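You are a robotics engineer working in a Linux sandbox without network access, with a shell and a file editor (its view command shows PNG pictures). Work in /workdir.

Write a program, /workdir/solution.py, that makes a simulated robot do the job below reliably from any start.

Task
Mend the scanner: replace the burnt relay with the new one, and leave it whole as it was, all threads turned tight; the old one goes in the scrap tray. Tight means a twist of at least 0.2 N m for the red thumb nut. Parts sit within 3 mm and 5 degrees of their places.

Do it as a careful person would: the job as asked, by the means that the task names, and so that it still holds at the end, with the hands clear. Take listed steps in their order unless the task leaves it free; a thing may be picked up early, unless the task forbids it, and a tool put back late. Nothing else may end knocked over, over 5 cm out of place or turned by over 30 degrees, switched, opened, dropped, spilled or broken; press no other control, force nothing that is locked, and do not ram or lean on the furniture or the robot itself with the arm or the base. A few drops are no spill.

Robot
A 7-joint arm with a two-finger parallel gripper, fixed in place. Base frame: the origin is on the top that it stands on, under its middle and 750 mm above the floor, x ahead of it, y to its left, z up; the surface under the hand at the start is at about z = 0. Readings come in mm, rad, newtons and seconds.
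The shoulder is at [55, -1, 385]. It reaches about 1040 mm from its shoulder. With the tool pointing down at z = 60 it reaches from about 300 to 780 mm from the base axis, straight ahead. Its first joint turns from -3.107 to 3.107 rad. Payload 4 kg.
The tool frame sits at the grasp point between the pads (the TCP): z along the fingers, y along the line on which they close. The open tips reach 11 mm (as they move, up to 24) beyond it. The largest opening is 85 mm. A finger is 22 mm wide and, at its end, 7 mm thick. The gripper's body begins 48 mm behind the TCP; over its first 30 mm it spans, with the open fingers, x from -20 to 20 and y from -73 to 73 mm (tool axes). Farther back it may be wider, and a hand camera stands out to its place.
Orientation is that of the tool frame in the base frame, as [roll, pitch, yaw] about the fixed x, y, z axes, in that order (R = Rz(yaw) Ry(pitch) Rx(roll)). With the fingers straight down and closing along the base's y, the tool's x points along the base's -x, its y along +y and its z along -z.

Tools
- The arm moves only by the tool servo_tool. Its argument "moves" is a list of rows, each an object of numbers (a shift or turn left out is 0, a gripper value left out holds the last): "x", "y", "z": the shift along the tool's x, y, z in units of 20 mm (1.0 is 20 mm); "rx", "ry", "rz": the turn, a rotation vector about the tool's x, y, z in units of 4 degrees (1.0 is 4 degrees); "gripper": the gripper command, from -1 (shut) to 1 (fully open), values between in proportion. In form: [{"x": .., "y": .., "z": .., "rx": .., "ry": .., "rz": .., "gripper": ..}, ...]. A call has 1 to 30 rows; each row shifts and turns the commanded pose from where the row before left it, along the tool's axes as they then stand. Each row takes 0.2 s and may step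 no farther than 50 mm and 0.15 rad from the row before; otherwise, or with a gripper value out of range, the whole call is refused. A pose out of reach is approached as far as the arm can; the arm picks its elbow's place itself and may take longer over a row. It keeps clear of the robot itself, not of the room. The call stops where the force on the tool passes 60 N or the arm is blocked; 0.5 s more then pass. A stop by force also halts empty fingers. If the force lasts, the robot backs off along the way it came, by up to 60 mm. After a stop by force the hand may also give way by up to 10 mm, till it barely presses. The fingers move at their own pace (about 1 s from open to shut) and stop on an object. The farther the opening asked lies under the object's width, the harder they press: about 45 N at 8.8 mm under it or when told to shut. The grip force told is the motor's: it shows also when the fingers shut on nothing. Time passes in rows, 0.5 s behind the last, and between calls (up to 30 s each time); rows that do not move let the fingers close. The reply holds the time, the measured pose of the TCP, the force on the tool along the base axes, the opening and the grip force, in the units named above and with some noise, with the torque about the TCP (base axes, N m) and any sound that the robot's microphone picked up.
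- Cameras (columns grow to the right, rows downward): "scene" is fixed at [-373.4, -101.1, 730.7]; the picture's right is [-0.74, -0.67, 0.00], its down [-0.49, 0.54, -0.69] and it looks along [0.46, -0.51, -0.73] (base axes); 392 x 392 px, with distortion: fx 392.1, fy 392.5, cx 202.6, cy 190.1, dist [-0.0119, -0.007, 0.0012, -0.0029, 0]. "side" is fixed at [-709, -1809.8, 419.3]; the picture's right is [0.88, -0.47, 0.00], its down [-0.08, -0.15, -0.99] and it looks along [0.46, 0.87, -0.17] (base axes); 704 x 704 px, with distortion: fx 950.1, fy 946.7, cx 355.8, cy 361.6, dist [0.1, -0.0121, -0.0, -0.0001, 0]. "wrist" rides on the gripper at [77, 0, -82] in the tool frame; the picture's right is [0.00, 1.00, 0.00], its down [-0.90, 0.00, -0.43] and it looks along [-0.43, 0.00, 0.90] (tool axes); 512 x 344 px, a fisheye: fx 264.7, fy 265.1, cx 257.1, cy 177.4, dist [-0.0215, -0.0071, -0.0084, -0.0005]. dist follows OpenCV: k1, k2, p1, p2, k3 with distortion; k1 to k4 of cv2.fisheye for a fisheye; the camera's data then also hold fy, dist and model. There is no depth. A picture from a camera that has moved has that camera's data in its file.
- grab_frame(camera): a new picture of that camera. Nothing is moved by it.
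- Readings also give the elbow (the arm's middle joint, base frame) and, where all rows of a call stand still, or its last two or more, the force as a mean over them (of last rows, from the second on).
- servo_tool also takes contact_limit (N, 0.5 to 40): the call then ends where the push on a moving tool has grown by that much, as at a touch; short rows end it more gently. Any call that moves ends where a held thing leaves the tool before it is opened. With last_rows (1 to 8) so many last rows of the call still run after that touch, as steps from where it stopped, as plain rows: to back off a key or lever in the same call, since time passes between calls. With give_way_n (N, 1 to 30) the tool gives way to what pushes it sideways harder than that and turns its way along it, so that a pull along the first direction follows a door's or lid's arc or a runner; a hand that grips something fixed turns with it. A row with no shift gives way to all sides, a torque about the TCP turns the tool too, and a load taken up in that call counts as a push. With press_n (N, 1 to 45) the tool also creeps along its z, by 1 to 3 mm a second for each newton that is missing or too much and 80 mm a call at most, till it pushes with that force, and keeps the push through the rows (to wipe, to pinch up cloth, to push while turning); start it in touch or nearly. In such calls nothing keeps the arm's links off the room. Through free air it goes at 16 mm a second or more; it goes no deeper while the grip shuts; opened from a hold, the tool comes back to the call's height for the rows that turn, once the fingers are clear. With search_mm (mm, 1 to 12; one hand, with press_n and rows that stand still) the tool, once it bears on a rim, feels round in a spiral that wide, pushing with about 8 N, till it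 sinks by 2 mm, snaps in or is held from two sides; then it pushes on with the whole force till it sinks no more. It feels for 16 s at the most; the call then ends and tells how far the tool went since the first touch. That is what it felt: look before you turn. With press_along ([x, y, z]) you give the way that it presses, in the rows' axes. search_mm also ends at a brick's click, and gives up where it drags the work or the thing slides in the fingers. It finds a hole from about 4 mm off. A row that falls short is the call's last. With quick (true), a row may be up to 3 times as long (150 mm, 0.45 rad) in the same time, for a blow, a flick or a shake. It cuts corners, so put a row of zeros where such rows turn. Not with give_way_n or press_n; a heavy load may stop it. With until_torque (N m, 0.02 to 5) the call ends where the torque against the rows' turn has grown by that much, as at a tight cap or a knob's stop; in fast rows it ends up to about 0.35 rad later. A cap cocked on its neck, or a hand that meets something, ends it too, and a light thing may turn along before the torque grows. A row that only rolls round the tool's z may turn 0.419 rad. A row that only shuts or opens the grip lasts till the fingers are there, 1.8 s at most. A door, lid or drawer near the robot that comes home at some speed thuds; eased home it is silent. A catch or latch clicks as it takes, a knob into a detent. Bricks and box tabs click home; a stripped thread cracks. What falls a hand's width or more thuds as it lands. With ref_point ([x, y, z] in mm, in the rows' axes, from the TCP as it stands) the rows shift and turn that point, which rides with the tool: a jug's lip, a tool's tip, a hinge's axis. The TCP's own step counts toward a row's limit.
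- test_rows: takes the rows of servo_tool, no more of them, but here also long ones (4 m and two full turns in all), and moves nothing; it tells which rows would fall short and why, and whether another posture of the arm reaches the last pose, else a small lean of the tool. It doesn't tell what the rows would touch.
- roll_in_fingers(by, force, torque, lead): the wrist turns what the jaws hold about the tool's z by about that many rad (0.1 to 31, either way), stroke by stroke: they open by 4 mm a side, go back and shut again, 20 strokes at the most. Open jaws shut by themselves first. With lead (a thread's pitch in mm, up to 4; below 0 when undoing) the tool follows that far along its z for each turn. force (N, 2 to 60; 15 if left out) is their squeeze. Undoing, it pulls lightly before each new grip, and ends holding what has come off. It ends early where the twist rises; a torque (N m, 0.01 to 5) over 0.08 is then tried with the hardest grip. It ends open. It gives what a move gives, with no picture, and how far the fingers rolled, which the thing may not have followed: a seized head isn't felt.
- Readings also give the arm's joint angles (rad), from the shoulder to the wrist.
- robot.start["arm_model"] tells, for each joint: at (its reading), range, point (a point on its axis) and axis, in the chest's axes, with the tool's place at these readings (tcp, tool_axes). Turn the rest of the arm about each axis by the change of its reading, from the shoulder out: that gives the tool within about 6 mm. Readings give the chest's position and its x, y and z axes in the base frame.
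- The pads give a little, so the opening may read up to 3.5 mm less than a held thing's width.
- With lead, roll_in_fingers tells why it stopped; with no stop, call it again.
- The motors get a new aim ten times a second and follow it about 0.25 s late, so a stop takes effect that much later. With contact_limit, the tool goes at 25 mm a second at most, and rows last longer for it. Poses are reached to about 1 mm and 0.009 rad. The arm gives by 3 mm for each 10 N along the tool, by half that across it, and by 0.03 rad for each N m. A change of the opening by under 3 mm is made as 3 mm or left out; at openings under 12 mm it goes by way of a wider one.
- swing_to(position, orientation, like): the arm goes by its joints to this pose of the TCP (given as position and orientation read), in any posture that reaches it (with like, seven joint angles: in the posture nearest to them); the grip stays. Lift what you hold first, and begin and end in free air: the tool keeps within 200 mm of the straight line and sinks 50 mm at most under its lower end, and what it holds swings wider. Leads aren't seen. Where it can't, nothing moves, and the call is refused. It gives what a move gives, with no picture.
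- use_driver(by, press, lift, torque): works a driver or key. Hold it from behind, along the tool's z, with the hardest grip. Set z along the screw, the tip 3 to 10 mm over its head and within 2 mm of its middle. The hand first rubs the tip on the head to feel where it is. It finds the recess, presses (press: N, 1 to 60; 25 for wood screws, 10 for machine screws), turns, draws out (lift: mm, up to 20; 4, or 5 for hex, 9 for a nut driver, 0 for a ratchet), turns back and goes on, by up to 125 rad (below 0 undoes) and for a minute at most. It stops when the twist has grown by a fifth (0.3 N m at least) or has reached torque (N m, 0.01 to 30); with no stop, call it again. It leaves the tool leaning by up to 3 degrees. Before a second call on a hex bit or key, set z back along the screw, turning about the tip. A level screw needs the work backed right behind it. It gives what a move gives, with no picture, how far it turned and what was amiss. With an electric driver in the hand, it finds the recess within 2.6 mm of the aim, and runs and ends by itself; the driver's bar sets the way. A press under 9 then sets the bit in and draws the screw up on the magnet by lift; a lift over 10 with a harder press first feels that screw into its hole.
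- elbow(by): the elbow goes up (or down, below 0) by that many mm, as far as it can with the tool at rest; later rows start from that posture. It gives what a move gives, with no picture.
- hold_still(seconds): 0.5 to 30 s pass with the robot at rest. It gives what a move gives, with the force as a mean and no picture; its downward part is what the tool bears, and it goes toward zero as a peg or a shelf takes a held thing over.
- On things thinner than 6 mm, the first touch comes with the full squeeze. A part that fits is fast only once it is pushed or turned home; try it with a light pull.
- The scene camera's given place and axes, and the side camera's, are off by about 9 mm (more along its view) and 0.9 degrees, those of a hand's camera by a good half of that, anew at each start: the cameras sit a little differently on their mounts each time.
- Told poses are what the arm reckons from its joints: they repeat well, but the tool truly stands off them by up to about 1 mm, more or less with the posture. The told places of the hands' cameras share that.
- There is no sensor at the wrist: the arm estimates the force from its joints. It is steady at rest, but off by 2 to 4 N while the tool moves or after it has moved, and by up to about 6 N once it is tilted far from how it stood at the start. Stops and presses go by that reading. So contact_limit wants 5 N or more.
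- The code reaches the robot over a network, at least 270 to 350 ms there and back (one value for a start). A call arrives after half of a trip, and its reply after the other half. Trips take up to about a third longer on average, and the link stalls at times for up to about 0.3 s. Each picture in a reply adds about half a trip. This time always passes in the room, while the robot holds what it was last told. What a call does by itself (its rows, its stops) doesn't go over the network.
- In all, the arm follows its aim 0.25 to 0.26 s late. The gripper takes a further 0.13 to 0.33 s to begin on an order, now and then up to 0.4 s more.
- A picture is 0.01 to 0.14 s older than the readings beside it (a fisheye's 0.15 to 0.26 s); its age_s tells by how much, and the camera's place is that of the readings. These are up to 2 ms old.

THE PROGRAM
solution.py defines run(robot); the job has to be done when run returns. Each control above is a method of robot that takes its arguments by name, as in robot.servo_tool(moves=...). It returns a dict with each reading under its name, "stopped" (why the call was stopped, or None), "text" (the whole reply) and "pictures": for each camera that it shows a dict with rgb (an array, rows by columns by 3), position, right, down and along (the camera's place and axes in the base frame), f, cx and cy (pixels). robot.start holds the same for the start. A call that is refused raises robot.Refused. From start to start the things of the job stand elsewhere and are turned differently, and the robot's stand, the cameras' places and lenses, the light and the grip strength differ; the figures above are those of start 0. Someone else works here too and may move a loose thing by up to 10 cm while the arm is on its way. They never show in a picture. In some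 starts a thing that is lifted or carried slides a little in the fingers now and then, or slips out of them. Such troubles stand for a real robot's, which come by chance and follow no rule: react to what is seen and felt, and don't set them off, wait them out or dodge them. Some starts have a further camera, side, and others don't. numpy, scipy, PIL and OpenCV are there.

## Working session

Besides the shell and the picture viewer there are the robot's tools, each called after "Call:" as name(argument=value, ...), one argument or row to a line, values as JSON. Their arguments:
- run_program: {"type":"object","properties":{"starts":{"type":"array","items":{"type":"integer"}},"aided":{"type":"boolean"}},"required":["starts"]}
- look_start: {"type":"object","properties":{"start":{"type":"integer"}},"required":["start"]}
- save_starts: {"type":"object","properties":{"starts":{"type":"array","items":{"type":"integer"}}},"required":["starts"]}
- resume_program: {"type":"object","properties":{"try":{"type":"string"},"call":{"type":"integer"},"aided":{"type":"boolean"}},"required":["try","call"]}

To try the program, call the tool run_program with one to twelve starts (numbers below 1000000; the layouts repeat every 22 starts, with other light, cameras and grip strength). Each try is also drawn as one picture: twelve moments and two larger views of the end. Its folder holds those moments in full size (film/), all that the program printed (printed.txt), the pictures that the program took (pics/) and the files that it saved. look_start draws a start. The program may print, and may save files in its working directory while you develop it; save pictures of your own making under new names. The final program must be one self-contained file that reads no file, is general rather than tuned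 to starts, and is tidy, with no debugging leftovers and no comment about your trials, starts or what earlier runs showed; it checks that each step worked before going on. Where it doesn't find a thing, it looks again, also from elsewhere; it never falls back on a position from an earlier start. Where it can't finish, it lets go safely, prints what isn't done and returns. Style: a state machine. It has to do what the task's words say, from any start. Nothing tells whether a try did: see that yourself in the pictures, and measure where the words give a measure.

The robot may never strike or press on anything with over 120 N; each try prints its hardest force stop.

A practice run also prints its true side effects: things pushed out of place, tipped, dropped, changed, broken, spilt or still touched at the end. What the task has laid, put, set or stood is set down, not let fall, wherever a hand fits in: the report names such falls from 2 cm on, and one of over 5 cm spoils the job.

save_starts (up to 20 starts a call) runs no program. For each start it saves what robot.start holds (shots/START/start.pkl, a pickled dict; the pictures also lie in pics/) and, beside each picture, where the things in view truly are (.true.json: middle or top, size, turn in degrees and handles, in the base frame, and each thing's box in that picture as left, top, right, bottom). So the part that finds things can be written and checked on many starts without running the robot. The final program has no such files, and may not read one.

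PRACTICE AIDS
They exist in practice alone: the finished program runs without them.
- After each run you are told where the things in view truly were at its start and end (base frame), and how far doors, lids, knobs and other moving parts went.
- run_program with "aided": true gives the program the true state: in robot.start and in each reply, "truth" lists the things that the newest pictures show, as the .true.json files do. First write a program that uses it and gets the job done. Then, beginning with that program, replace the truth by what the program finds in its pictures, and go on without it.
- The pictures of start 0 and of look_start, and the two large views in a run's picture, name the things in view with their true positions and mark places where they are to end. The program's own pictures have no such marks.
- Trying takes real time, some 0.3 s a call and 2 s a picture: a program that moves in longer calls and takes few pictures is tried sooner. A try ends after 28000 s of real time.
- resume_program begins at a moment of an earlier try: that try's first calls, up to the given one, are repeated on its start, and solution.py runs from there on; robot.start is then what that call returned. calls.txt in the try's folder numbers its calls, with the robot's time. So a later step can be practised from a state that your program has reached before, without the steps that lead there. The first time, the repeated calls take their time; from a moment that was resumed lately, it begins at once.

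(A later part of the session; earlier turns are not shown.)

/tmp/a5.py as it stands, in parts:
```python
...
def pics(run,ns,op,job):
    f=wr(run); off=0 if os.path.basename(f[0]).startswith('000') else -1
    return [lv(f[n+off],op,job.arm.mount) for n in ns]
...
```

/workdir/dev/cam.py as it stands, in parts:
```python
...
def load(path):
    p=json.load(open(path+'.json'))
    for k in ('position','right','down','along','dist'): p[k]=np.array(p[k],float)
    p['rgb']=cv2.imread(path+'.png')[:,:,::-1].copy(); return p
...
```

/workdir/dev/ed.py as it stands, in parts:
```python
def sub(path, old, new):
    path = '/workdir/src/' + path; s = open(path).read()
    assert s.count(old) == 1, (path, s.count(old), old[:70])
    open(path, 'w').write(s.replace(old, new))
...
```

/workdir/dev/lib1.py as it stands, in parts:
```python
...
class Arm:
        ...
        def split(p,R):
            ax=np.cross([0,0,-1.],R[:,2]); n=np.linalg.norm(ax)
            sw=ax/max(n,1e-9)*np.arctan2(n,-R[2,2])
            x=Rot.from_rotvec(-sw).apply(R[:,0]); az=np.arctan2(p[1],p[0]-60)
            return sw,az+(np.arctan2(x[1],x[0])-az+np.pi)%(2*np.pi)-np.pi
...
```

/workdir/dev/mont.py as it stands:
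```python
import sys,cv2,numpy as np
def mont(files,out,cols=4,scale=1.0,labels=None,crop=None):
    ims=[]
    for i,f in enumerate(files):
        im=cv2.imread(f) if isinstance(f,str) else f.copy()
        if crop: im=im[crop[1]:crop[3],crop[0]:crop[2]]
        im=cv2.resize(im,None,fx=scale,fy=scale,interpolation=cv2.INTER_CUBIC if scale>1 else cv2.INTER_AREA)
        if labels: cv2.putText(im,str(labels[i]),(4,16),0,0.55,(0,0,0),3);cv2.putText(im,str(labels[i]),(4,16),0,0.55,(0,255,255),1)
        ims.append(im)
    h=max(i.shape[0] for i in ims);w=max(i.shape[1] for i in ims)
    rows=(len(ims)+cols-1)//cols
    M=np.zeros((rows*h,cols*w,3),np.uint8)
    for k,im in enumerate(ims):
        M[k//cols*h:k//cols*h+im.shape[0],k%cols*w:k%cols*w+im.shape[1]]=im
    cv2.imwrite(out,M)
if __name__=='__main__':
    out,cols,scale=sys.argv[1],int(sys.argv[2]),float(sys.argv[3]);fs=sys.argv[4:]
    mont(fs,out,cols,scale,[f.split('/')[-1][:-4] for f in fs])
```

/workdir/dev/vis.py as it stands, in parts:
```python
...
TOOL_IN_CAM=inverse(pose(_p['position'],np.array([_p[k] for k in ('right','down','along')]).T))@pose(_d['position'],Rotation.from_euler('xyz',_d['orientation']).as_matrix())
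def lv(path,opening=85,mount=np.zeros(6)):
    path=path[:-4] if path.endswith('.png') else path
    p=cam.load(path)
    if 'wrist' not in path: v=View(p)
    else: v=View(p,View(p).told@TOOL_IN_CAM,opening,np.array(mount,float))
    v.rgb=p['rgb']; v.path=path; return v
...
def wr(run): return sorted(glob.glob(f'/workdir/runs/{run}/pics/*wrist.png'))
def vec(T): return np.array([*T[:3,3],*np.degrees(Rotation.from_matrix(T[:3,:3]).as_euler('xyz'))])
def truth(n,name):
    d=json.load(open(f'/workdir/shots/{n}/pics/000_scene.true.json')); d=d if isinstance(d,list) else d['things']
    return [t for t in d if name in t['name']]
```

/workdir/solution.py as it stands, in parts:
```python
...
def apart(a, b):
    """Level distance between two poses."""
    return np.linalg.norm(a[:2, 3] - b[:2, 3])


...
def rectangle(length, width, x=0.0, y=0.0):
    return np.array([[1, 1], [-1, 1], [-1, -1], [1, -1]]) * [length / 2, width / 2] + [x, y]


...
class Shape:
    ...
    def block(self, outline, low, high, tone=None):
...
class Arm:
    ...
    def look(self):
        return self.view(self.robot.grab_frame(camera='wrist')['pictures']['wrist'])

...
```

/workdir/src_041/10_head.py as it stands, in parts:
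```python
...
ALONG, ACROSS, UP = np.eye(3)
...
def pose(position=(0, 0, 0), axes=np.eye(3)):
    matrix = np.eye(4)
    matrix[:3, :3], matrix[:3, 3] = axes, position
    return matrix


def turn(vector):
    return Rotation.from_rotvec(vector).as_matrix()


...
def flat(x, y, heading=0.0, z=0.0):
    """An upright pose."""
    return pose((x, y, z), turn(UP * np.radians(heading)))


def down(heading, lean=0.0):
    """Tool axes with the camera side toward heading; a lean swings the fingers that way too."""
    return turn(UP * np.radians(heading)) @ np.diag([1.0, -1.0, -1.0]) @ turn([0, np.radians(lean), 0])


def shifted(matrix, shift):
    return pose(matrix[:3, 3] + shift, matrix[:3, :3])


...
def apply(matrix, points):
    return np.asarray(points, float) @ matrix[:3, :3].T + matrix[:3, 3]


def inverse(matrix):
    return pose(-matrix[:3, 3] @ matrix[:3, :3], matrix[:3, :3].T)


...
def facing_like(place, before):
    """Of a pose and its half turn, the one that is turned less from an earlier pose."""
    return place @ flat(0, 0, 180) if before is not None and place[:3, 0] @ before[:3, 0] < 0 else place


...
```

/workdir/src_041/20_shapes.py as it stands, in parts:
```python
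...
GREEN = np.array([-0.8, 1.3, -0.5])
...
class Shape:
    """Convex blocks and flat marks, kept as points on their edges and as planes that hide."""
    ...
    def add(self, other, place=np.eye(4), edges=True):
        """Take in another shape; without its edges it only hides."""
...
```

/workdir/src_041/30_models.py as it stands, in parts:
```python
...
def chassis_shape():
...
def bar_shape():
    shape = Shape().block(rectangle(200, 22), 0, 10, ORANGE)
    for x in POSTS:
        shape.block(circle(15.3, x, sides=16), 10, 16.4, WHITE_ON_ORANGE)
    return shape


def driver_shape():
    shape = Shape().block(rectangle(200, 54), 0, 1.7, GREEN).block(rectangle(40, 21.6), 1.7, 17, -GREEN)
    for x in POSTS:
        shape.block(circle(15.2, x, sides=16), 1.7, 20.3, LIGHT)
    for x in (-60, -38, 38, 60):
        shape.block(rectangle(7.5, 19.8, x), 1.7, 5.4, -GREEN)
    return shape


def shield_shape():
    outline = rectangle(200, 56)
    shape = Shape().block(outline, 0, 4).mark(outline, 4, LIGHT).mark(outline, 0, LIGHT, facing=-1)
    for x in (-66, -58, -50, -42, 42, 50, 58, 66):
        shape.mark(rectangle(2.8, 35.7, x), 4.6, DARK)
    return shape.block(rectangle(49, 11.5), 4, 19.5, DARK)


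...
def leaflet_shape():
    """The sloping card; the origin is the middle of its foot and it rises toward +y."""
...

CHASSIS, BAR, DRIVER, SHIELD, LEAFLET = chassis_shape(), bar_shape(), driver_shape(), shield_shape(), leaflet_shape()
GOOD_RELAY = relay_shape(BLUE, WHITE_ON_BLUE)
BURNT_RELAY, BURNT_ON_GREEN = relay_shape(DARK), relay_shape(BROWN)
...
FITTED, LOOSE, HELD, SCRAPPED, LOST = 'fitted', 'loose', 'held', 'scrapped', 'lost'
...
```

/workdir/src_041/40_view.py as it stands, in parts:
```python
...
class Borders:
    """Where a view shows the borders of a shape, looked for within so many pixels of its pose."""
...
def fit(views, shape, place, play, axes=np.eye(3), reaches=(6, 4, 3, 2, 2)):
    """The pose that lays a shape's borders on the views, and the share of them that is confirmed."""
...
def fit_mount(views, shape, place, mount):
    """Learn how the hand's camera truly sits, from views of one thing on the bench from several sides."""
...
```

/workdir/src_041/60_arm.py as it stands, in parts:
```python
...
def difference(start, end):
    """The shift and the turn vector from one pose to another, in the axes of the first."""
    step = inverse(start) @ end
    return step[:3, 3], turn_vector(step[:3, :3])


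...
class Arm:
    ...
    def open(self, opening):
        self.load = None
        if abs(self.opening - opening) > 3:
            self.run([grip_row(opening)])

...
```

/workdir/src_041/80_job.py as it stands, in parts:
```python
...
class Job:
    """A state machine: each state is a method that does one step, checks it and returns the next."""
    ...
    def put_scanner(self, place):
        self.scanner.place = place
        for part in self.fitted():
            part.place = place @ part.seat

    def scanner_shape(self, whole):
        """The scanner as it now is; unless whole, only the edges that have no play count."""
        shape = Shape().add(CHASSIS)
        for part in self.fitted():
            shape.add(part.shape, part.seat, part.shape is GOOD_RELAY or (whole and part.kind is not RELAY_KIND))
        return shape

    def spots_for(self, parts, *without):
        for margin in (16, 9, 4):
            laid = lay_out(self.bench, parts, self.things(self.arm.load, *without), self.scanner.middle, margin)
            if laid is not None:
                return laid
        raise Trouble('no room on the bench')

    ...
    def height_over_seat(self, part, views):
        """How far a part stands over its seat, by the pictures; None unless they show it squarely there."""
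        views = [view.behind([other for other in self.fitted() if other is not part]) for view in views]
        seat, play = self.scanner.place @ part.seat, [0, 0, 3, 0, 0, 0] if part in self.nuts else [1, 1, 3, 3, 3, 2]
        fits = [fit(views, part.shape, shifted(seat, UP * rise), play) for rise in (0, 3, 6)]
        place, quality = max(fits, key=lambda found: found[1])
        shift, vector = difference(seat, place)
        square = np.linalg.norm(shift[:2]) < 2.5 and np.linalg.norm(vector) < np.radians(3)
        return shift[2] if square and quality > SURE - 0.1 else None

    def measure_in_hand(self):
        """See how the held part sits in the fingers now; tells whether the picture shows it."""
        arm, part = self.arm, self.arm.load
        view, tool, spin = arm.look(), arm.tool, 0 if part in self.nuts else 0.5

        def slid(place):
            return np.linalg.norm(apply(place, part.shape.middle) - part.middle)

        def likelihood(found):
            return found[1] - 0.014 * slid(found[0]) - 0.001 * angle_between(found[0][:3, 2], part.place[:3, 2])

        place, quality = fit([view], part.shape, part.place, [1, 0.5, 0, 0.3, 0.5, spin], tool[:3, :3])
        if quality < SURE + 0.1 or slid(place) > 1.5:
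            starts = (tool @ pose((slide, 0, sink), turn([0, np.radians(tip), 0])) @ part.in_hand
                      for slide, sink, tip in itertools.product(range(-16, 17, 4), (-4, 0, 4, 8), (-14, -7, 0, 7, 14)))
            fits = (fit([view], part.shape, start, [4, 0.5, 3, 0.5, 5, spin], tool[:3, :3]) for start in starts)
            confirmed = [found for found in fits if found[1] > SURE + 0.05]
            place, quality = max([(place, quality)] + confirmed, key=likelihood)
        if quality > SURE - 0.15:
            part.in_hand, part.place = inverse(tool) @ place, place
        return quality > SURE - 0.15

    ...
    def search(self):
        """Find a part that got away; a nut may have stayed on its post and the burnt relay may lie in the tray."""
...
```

View /tmp/a.png

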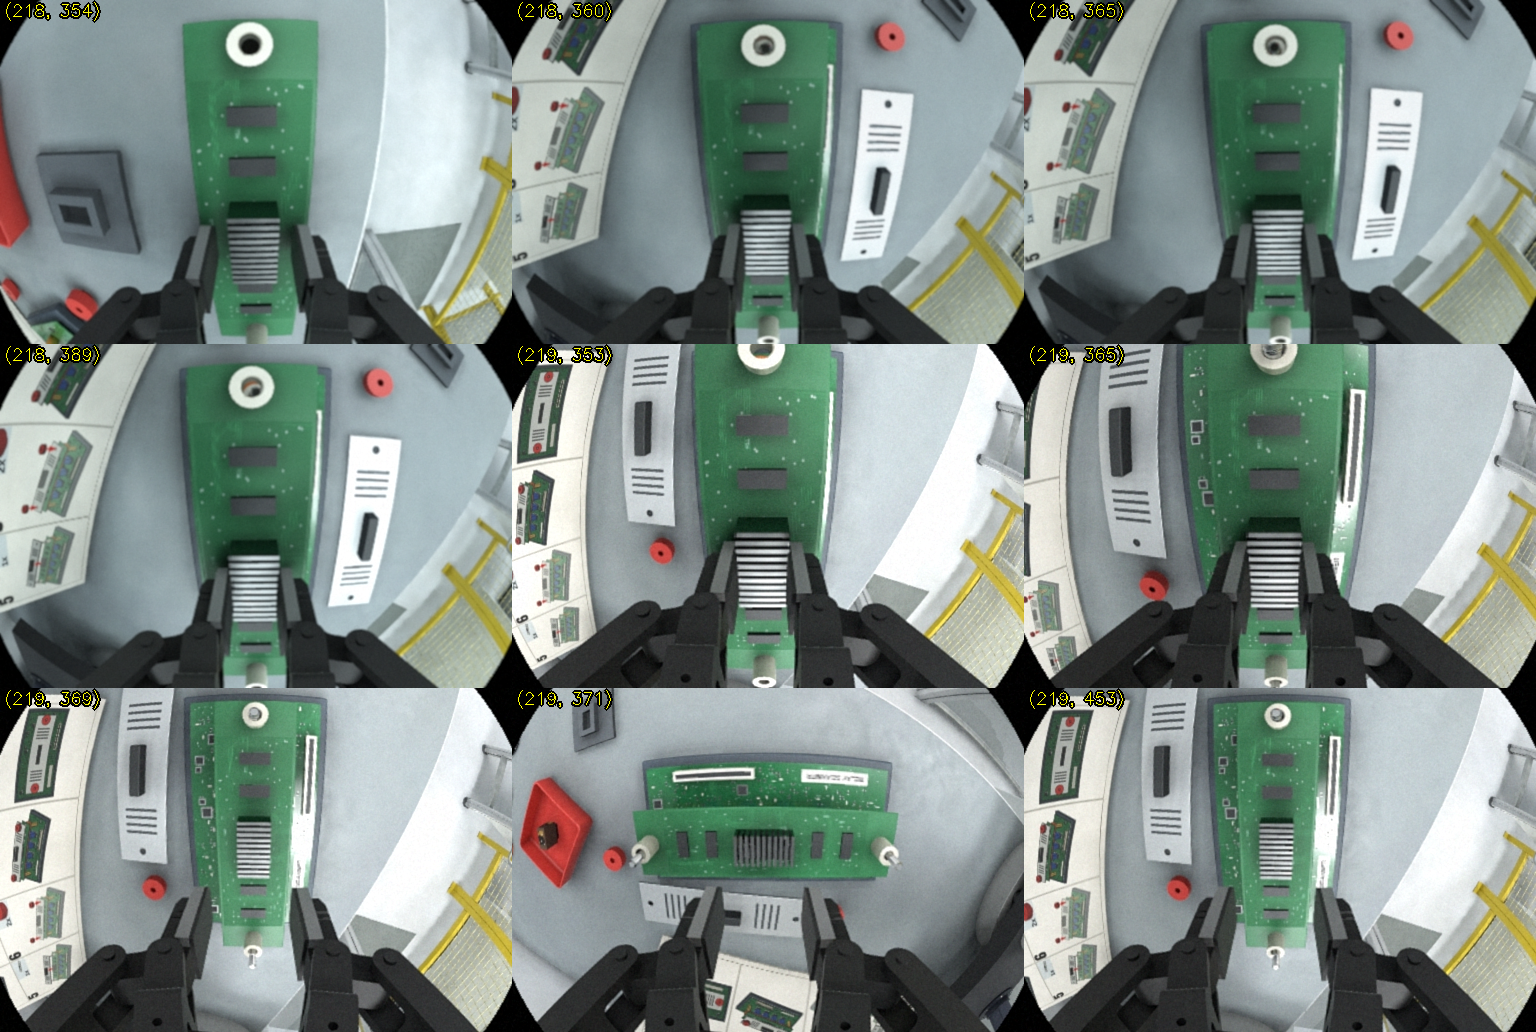

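```bash
cd /workdir && cat > /tmp/t.py <<'E'
exec(open('/workdir/dev/vis.py').read())
INNER=Shape().add(DRIVER); INNER.edges=INNER.edges[~(INNER.edges[:,5]==GREEN).all(1)]
class R:
    start=pickle.load(open('/workdir/shots/0/start.pkl','rb'))
job=Job(R); shape=job.scanner_shape(True)
def mount_of(run):
    n=int(run.split('start')[1]); t=truth(n%22,'relay scanner')[0]; T=flat(*t['centre'][:2],t['yaw'])
    views=[lv(p) for p in wr(run)[1:7]]; m=np.zeros(6)
    for _ in range(2): m,T,q=fit_mount(views,shape,T,m)
    return m,T
for run,nums in (('041_start218',(360,365,389,403)),('041_start219',(353,365,438))):
    m,T=mount_of(run)
    for n in nums:
        v=lv(f'/workdir/runs/{run}/pics/{n}_wrist.png',21,m); tool=v.told@TOOL_IN_CAM
        p0=tool@inverse(pose(UP*28,down(0)))
        for name,S in (('full',DRIVER),('inner',INNER)):
            p,q=fit([v],S,p0,[1,.5,0,.3,.5,.5],tool[:3,:3]); p2,q2=fit([v],S,p0,[4,.5,3,.5,5,.5],tool[:3,:3])
            print(run,n,name,f'{q:.2f}',vec(inverse(p0)@p),f'{q2:.2f}',vec(inverse(p0)@p2),len(Borders(v,S,p,2).points))
m,T=mount_of('041_start219')
for nums in ((369,371),(453,457)):
    vs=[lv(f'/workdir/runs/041_start219/pics/{n}_wrist.png',35,m) for n in nums]; seat=T@flat(0,0,0,71)
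    for name,S in (('full',DRIVER),('inner',INNER)):
        for rise in (0,3,6):
            p,q=fit(vs,S,shifted(seat,UP*rise),[1,1,3,3,3,2]); print(nums,name,rise,f'{q:.2f}',vec(inverse(seat)@p))
E
python /tmp/t.py; python - <<'E'
import re,glob,numpy as np,collections
Q=collections.defaultdict(list)
for f in glob.glob('/workdir/runs/0[234]*/log.txt'):
    if int(f.split('/')[3][:3])<28: continue
    for l in open(f):
        m=re.match(r'\s+(fit|locate) (\w+) (\w+<\w+)\S* q([\d.]+)',l)
        if m: Q[m.group(2),m.group(3)].append(float(m.group(4)))
for k,v in sorted(Q.items()):
    if len(v)>20: print(k,len(v),np.percentile(v,[0,2,10,50]).round(2))
E
```

```text
041_start218 360 full 0.36 [-0.71  0.01 -0.   -0.03  0.42  0.01] 0.41 [-0.47  0.16 -0.01  0.01  1.41  0.08] 157
041_start218 360 inner 0.29 [-0.68  0.07 -0.   -0.02  0.44  0.06] 0.40 [-0.8   0.29 -0.25  0.19  2.59  0.03] 81
041_start218 365 full 0.36 [-0.97  0.17  0.    0.08 -0.54  0.05] 0.38 [-1.2  -0.13  1.85 -0.06 -0.19  0.11] 157
041_start218 365 inner 0.28 [-0.72  0.04  0.   -0.01  0.3   0.02] 0.42 [-0.82  0.19 -0.24  0.13  2.58  0.07] 81
041_start218 389 full 0.43 [ 0.24  0.15  0.   -0.11  1.2  -0.01] 0.62 [ 0.61  0.29 -4.07  0.38  0.14  0.07] 165
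041_start218 389 inner 0.36 [0.53 0.05 0.   0.   0.41 0.11] 0.71 [ 0.79  0.21 -3.85 -0.   -0.2  -0.  ] 81
041_start218 403 full 0.23 [ 0.33  0.21 -0.    0.16  0.15  0.07] 0.48 [ 1.07  0.17 -3.88 -0.1  -1.71  0.02] 158
041_start218 403 inner 0.35 [ 0.38  0.12 -0.    0.01 -0.05  0.07] 0.42 [0.1  0.04 1.57 0.14 1.04 0.17] 81
041_start219 353 full 0.72 [0.09 0.03 0.   0.08 0.25 0.35] 0.71 [ 0.05  0.04 -0.17  0.19  0.33  0.35] 132
041_start219 353 inner 0.70 [ 0.14 -0.   -0.    0.06  0.04  0.34] 0.73 [ 0.38  0.    0.55  0.16 -0.31  0.35] 79
041_start219 365 full 0.58 [ 0.15 -0.02 -0.    0.01  0.16  0.21] 0.59 [ 0.19 -0.02  0.1  -0.    0.13  0.22] 137
041_start219 365 inner 0.69 [ 0.17 -0.01 -0.    0.03  0.07  0.23] 0.71 [ 0.42 -0.    0.6   0.1  -0.3   0.24] 79
041_start219 438 full 0.67 [ 0.4  -0.05 -0.   -0.06 -0.18  0.22] 0.69 [ 0.25 -0.   -0.6   0.13  0.02  0.23] 137
041_start219 438 inner 0.69 [ 0.5  -0.05 -0.   -0.   -0.46  0.22] 0.70 [ 0.54 -0.05  0.08  0.01 -0.6   0.22] 79
(369, 371) full 0 0.66 [ 0.99 -0.97  2.73  0.5  -0.87 -0.1 ]
(369, 371) full 3 0.66 [ 0.99 -0.98  2.76  0.5  -0.86 -0.09]
(369, 371) full 6 0.66 [ 1.   -0.99  2.8   0.47 -0.87 -0.1 ]
(369, 371) inner 0 0.73 [ 0.82 -0.96  0.7   0.24  0.13 -0.03]
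(369, 371) inner 3 0.74 [ 0.83 -0.97  0.85  0.17  0.09 -0.05]
(369, 371) inner 6 0.73 [ 0.83 -0.99  1.06  0.13  0.11 -0.06]
(453, 457) full 0 0.75 [ 0.4   0.16  0.14 -0.19 -0.11 -0.37]
(453, 457) full 3 0.75 [ 0.41  0.15  0.17 -0.2  -0.11 -0.37]
(453, 457) full 6 0.75 [ 0.4   0.15  0.21 -0.21 -0.13 -0.37]
(453, 457) inner 0 0.81 [ 0.42 -0.01  0.49 -0.65 -0.03 -0.33]
(453, 457) inner 3 0.81 [ 0.42 -0.    0.51 -0.63 -0.06 -0.33]
(453, 457) inner 6 0.81 [ 0.42 -0.01  0.56 -0.64 -0.08 -0.33]
('BAR', 'height_over_seat<check_seat') 135 [0.84 0.85 0.89 0.91]
('BAR', 'make_sure_of<reach_for') 100 [0.   0.89 0.96 0.97]
('BAR', 'measure_in_hand<mount') 90 [0.9  0.93 0.94 0.96]
('BAR', 'measure_in_hand<set_down') 48 [0.93 0.93 0.96 0.98]
('BAR', 'spot<look_closely') 75 [0.39 0.58 0.65 0.86]
('BURNT_RELAY', 'spot<look_closely') 32 [0.   0.13 0.25 0.41]
('DRIVER', 'height_over_seat<check_seat') 135 [0.65 0.66 0.71 0.74]
('DRIVER', 'make_sure_of<reach_for') 112 [0.39 0.63 0.72 0.83]
('DRIVER', 'measure_in_hand<mount') 91 [0.36 0.42 0.51 0.63]
('DRIVER', 'measure_in_hand<set_down') 52 [0.21 0.28 0.66 0.79]
('DRIVER', 'spot<look_closely') 78 [0.68 0.73 0.79 0.84]
('GOOD_RELAY', 'height_over_seat<check_seat') 138 [0.84 0.88 0.93 0.95]
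('GOOD_RELAY', 'make_sure_of<reach_for') 529 [0.   0.62 0.77 0.88]
('GOOD_RELAY', 'measure_in_hand<mount') 92 [0.51 0.65 0.68 0.74]
('GOOD_RELAY', 'measure_in_hand<set_down') 207 [0.07 0.54 0.63 0.81]
('GOOD_RELAY', 'spot<look_closely') 336 [0.67 0.78 0.82 0.86]
('GOOD_RELAY', 'spot<survey') 60 [0.27 0.29 0.6  0.85]
('HOLDER', 'spot<survey') 60 [0.85 0.86 0.91 0.97]
('LEAFLET', 'spot<survey') 60 [0.77 0.81 0.92 0.97]
('NUT', 'height_over_seat<inspect') 270 [0.77 0.84 0.86 0.93]
('NUT', 'height_over_seat<screw_down') 270 [0.63 0.76 0.87 0.92]
('NUT', 'make_sure_of<reach_for') 203 [0.   0.67 0.92 0.96]
('NUT', 'measure_in_hand<mount') 180 [0.44 0.78 0.88 0.94]
('NUT', 'measure_in_hand<set_down') 104 [0.   0.2  0.75 0.91]
('NUT', 'spot<look_closely') 129 [0.79 0.83 0.87 0.92]
('SHIELD', 'height_over_seat<check_seat') 135 [0.88 0.89 0.89 0.93]
('SHIELD', 'make_sure_of<reach_for') 93 [0.06 0.82 0.84 0.91]
('SHIELD', 'measure_in_hand<mount') 90 [0.48 0.61 0.78 0.86]
('SHIELD', 'measure_in_hand<set_down') 49 [0.44 0.45 0.85 0.9 ]
('SHIELD', 'spot<look_closely') 102 [0.22 0.24 0.48 0.88]
('TRAY', 'make_sure_of<scrap') 43 [0.46 0.46 0.56 0.67]
('TRAY', 'spot<look_closely') 44 [0.64 0.66 0.69 0.75]
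('TRAY', 'spot<survey') 60 [0.68 0.7  0.74 0.82]
('shape', 'make_sure_of<reach_for') 289 [0.61 0.72 0.76 0.85]
('shape', 'measure_scanner<check_seat') 362 [0.39 0.49 0.55 0.82]
('shape', 'measure_scanner<inspect') 90 [0.51 0.61 0.66 0.78]
('shape', 'measure_scanner<lift_off') 192 [0.53 0.6  0.71 0.82]
('shape', 'measure_scanner<mount') 280 [0.55 0.57 0.67 0.84]
('shape', 'measure_scanner<screw_down') 180 [0.49 0.6  0.67 0.78]
('shape', 'measure_scanner<tell_burnt') 92 [0.73 0.75 0.77 0.84]
('shape', 'measure_scanner<unscrew') 103 [0.5  0.56 0.62 0.74]
```

```bash
cd /workdir && python - <<'E'
s=open('/tmp/t.py').read().split("for run,nums in")[0]
s+='''
run='041_start218'; m,T=mount_of(run)
for n,op in ((354,35),(360,21),(365,21),(369,21),(383,35),(389,21),(403,21)):
    v=lv(f'/workdir/runs/{run}/pics/{n}_wrist.png',op,m); tool=v.told@TOOL_IN_CAM; ih=inverse(pose(UP*28,down(0))); p0=tool@ih
    for name,S in (('full',DRIVER),('inner',INNER)):
        fits=[fit([v],S,tool@pose((sl,0,sk),turn([0,np.radians(tip),0]))@ih,[4,.5,3,.5,5,.5],tool[:3,:3]) for sl,sk,tip in itertools.product((-4,0,4),(-4,0,4,8),(-7,0,7))]
        p,q=max(fits,key=lambda f:f[1]); print(n,name,f'tool z {tool[2,3]:.1f} {q:.2f}',vec(inverse(p0)@p),vec(p))
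'''
open('/tmp/t2.py','w').write(s)
E
python /tmp/t2.py; sed -n 340,392p runs/041_start218/calls.txt | tr '\n' ';'
```

```text
354 full tool z 28.5 0.78 [-0.12  0.44 -0.63 -0.15  0.32  0.22] [ 651.58 -192.49   -0.1    -0.34    0.27   -0.17]
354 inner tool z 28.5 0.72 [ 0.16  0.45  0.19  0.05 -0.41  0.22] [ 651.85 -192.47    0.72   -0.14   -0.46   -0.16]
360 full tool z 155.0 0.52 [ 0.07  0.24 -6.47  0.09 -0.42  0.07] [430.55 -17.61 120.52   0.32   0.09  29.83]
360 inner tool z 155.0 0.67 [ 0.31  0.22 -6.19  0.01 -0.92  0.02] [430.77 -17.51 120.81   0.24  -0.41  29.78]
365 full tool z 156.7 0.50 [ 0.08  0.26 -6.72  0.01 -0.31  0.  ] [430.77 -18.42 121.95  -0.11  -0.1   29.36]
365 inner tool z 156.7 0.69 [ 0.27  0.22 -6.34 -0.05 -0.69 -0.03] [430.95 -18.37 122.33  -0.16  -0.48  29.33]
369 full tool z 72.3 0.78 [ 0.1   0.21 -9.81 -0.06 -0.25 -0.04] [ 587.11 -200.2    34.5     0.14    0.13   -0.14]
369 inner tool z 72.3 0.72 [ 0.36  0.24 -9.08 -0.08 -0.78 -0.03] [ 587.38 -200.17   35.22    0.12   -0.41   -0.14]
383 full tool z 28.4 0.78 [ 0.74 -0.14 -0.46 -0.28  0.35  0.12] [ 587.98 -200.72   -0.07    0.02    0.27   -0.21]
383 inner tool z 28.4 0.73 [ 0.9  -0.1   0.3  -0.17 -0.32  0.15] [ 588.14 -200.67    0.69    0.13   -0.39   -0.17]
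389 full tool z 154.7 0.63 [ 0.6   0.31 -4.09  0.37  0.15  0.05] [430.37 -16.51 122.65   0.26   0.04  30.22]
389 inner tool z 154.7 0.71 [ 0.78  0.21 -3.9  -0.   -0.17 -0.  ] [430.58 -16.52 122.85  -0.1   -0.28  30.16]
403 full tool z 103.4 0.49 [ 1.03  0.16 -4.   -0.16 -1.64  0.01] [431.44 -17.85  71.38   0.21  -0.02  29.35]
403 inner tool z 103.4 0.67 [ 1.18  0.22 -3.57  0.12 -2.05  0.04] [431.56 -17.72  71.81   0.48  -0.43  29.38]
340 876.2 s servo_tool;341 877.2 s servo_tool;342 878.3 s servo_tool;343 878.6 s grab_frame;344 880.6 s servo_tool;345 882.1 s servo_tool;346 885.1 s servo_tool;347 885.5 s grab_frame;348 888.3 s servo_tool;349 888.7 s grab_frame;350 894.1 s servo_tool;351 895.2 s servo_tool;352 896.2 s servo_tool;353 897.3 s servo_tool;354 898.4 s servo_tool;355 899.4 s servo_tool;356 901.0 s servo_tool;357 902.5 s servo_tool;358 903.9 s servo_tool;359 905.2 s servo_tool;360 911.5 s servo_tool;361 912.8 s servo_tool;362 913.1 s grab_frame;363 921.0 s servo_tool;364 922.3 s servo_tool;365 923.7 s servo_tool;366 924.0 s grab_frame;367 928.0 s servo_tool;368 928.3 s grab_frame;369 931.6 s servo_tool;370 931.9 s grab_frame;371 936.4 s servo_tool;372 936.7 s grab_frame;373 940.3 s servo_tool;374 941.7 s servo_tool;375 942.1 s grab_frame;376 945.1 s servo_tool;377 946.2 s servo_tool;378 947.4 s servo_tool;379 947.8 s grab_frame;380 949.6 s servo_tool;381 951.0 s servo_tool;382 953.5 s servo_tool;383 953.8 s grab_frame;384 956.7 s servo_tool;385 957.0 s grab_frame;386 958.7 s servo_tool;387 959.8 s servo_tool;388 960.8 s servo_tool;389 961.8 s servo_tool;390 963.1 s servo_tool;391 964.1 s servo_tool;392 965.1 s servo_tool;
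```

```bash
cd /workdir && cat > /tmp/t3.py <<'E'
exec(open('/workdir/dev/vis.py').read())
INNER=Shape().add(DRIVER); INNER.edges=INNER.edges[~(INNER.edges[:,5]==GREEN).all(1)]
num=lambda s:[float(x) for x in s.split()]
def P(v): return pose(v[:3],Rotation.from_euler('xyz',v[3:],degrees=True).as_matrix())
A=[];B=[]
for f in sorted(glob.glob('/workdir/runs/0[234]*/log.txt')):
    run=f.split('/')[3]
    if int(run[:3])<28 or len(wr(run))<60: continue
    m=None; pics=[]; W=wr(run); T=None; done=set()
    for l in open(f):
        if l.startswith('    mount ['): m=num(re.search(r'\[(.*?)\]',l).group(1))
        if l.startswith('    pic '): pics.append((int(l.split()[1]),float(l.split('op')[-1]),l))
        if m is None: continue
        if 'fit shape measure_scanner' in l: T=P(num(re.search(r'at \[(.*?)\]',l).group(1)))
        if 'in hand driver board' in l and '<mount' in pics[-1][2]:
            p0=P(num(re.search(r'at \[(.*?)\]',l).group(1))); v=lv(W[pics[-1][0]],pics[-1][1],m); tool=v.told@TOOL_IN_CAM
            r=[fit([v],S,p0,[1,.5,0,.3,.5,.5],tool[:3,:3]) for S in (DRIVER,INNER)]
            seat=facing_like(T,p0); ends=[apply(inverse(seat)@p,[[-88,0,0],[88,0,0]])[:,:2].ravel()-[-88,0,88,0] for p,_ in r]
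            A.append([p0[2,3],r[0][1],r[1][1],*ends[0],*ends[1]])
        if 'fit DRIVER height_over_seat' in l and pics[-1][0] not in done:
            done.add(pics[-1][0]); vs=[lv(W[k],o,m) for k,o,_ in pics[-2:]]; seat=T@flat(0,0,0,71); row=[]
            for S in (DRIVER,INNER):
                p,q=max((fit(vs,S,shifted(seat,UP*r),[1,1,3,3,3,2]) for r in (0,3,6)),key=lambda f:f[1]); s,w=difference(seat,p)
                row+=[q,s[2],np.linalg.norm(s[:2]),np.degrees(np.linalg.norm(w))]
            B.append(row)
A=np.array(A);B=np.array(B); pc=[0,5,25,50,75,95,100]
for name,sel in (('above',A[:,0]>100),('seated',A[:,0]<100)):
    print(name,sel.sum()); print(' q full',np.percentile(A[sel,1],pc)); print(' q inner',np.percentile(A[sel,2],pc))
    d=A[sel,7:]-A[sel,3:7]; print(' diff mean',d.mean(0),'sd',d.std(0),'max',abs(d).max(0)); print(' off seat rms full',np.sqrt((A[sel,3:7]**2).mean(0)),'inner',np.sqrt((A[sel,7:]**2).mean(0)))
for i,n in enumerate('q z xy ang'.split()): print(n,'full',np.percentile(B[:,i],pc),'inner',np.percentile(B[:,4+i],pc))
E
timeout 570 python /tmp/t3.py
```

```text
above 45
 q full [0.51 0.56 0.66 0.69 0.72 0.74 0.75]
 q inner [0.6  0.63 0.67 0.73 0.76 0.8  0.82]
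 diff mean [ 0.02 -0.02  0.02 -0.01] sd [0.1  0.05 0.1  0.08] max [0.31 0.19 0.31 0.3 ]
 off seat rms full [0.68 0.63 0.67 0.65] inner [0.7  0.62 0.7  0.65]
seated 44
 q full [0.47 0.5  0.56 0.64 0.67 0.7  0.71]
 q inner [0.61 0.63 0.68 0.74 0.76 0.79 0.83]
 diff mean [ 0.01 -0.02  0.01  0.04] sd [0.06 0.04 0.06 0.05] max [0.16 0.12 0.16 0.18]
 off seat rms full [0.59 0.55 0.59 0.58] inner [0.59 0.56 0.59 0.59]
q full [0.66 0.68 0.73 0.75 0.76 0.78 0.79] inner [0.76 0.78 0.82 0.83 0.86 0.87 0.88]
z full [-0.39 -0.15  0.23  0.36  0.57  0.79  1.17] inner [0.01 0.17 0.35 0.5  0.63 0.85 1.11]
xy full [0.21 0.26 0.41 0.54 0.82 1.02 1.12] inner [0.23 0.26 0.44 0.59 0.86 1.   1.19]
ang full [0.08 0.2  0.39 0.54 0.66 0.85 0.98] inner [0.08 0.12 0.3  0.37 0.55 0.72 0.86]
```

```bash
cd /workdir && python - <<'E'
exec(open('dev/ed.py').read())
sub('30_models.py', """def driver_shape():
    shape = Shape().block(rectangle(200, 54), 0, 1.7, GREEN)""", """def driver_shape(tone):
    shape = Shape().block(rectangle(200, 54), 0, 1.7, tone)""")
sub('30_models.py', """CHASSIS, BAR, DRIVER, SHIELD, LEAFLET = chassis_shape(), bar_shape(), driver_shape(), shield_shape(), leaflet_shape()
""", """CHASSIS, BAR, SHIELD, LEAFLET = chassis_shape(), bar_shape(), shield_shape(), leaflet_shape()
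DRIVER, DRIVER_ON_GREEN = driver_shape(GREEN), driver_shape(None)
""")
sub('80_job.py', """    def spots_for(self, parts, *without):
""", """    def visible_shape(self, part):
        \"\"\"A part's shape, without the edges that do not show against the scanner's green board.\"\"\"
        return DRIVER_ON_GREEN if part.shape is DRIVER and apart(part.place, self.scanner.place) < 30 else part.shape

    def spots_for(self, parts, *without):
""")
sub('80_job.py', "fits = [fit(views, part.shape, shifted(seat, UP * rise), play)", "fits = [fit(views, self.visible_shape(part), shifted(seat, UP * rise), play)")
sub('80_job.py', """        view, tool, spin = arm.look(), arm.tool, 0 if part in self.nuts else 0.5
""", """        view, tool, shape = arm.look(), arm.tool, self.visible_shape(part)
        spin = 0 if part in self.nuts else 0.5
""")
sub('80_job.py', "np.linalg.norm(apply(place, part.shape.middle) - part.middle)", "np.linalg.norm(apply(place, shape.middle) - part.middle)")
sub('80_job.py', "fit([view], part.shape, part.place, [1, 0.5, 0, 0.3, 0.5, spin]", "fit([view], shape, part.place, [1, 0.5, 0, 0.3, 0.5, spin]")
sub('80_job.py', "fits = (fit([view], part.shape, start,", "fits = (fit([view], shape, start,")
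E
./build.sh final; awk 'length>120' solution.py; diff -r src_041 src; cat > /tmp/t4.py <<'E'
s=open('/tmp/t.py').read().split("for run,nums in")[0]; exec(s)
run='041_start218'; m,T=mount_of(run); job.put_scanner(T); part=job.plates[1]
for n in (360,365,389):
    v=lv(f'/workdir/runs/{run}/pics/{n}_wrist.png',21,m); job.arm.tool=v.told@TOOL_IN_CAM; job.arm.look=lambda: v
    part.in_hand=inverse(pose(UP*28,down(0))); part.place=job.arm.tool@part.in_hand; job.arm.load=part; part.where=HELD
    t=time.time() if 0 else 0; print(n,job.measure_in_hand(),vec(part.in_hand))
E
python /tmp/t4.py
```

```text
1990 solution.py
diff -r src_041/30_models.py src/30_models.py
33,34c33,34
< def driver_shape():
<     shape = Shape().block(rectangle(200, 54), 0, 1.7, GREEN).block(rectangle(40, 21.6), 1.7, 17, -GREEN)
---
> def driver_shape(tone):
>     shape = Shape().block(rectangle(200, 54), 0, 1.7, tone).block(rectangle(40, 21.6), 1.7, 17, -GREEN)
67c67,68
< CHASSIS, BAR, DRIVER, SHIELD, LEAFLET = chassis_shape(), bar_shape(), driver_shape(), shield_shape(), leaflet_shape()
---
> CHASSIS, BAR, SHIELD, LEAFLET = chassis_shape(), bar_shape(), shield_shape(), leaflet_shape()
> DRIVER, DRIVER_ON_GREEN = driver_shape(GREEN), driver_shape(None)
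diff -r src_041/80_job.py src/80_job.py
71a72,75
>     def visible_shape(self, part):
>         """A part's shape, without the edges that do not show against the scanner's green board."""
>         return DRIVER_ON_GREEN if part.shape is DRIVER and apart(part.place, self.scanner.place) < 30 else part.shape
> 
194c198
<         fits = [fit(views, part.shape, shifted(seat, UP * rise), play) for rise in (0, 3, 6)]
---
>         fits = [fit(views, self.visible_shape(part), shifted(seat, UP * rise), play) for rise in (0, 3, 6)]
203c207,208
<         view, tool, spin = arm.look(), arm.tool, 0 if part in self.nuts else 0.5
---
>         view, tool, shape = arm.look(), arm.tool, self.visible_shape(part)
>         spin = 0 if part in self.nuts else 0.5
206c211
<             return np.linalg.norm(apply(place, part.shape.middle) - part.middle)
---
>             return np.linalg.norm(apply(place, shape.middle) - part.middle)
211c216
<         place, quality = fit([view], part.shape, part.place, [1, 0.5, 0, 0.3, 0.5, spin], tool[:3, :3])
---
>         place, quality = fit([view], shape, part.place, [1, 0.5, 0, 0.3, 0.5, spin], tool[:3, :3])
215c220
<             fits = (fit([view], part.shape, start, [4, 0.5, 3, 0.5, 5, spin], tool[:3, :3]) for start in starts)
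---
>             fits = (fit([view], shape, start, [4, 0.5, 3, 0.5, 5, spin], tool[:3, :3]) for start in starts)
360 True [   0.28   -0.23   34.2  -179.98    0.85   -0.01]
365 True [  0.27  -0.22  34.34 179.95   0.69   0.03]
389 True [   0.8    -0.2    31.8  -180.      0.24    0.  ]
```

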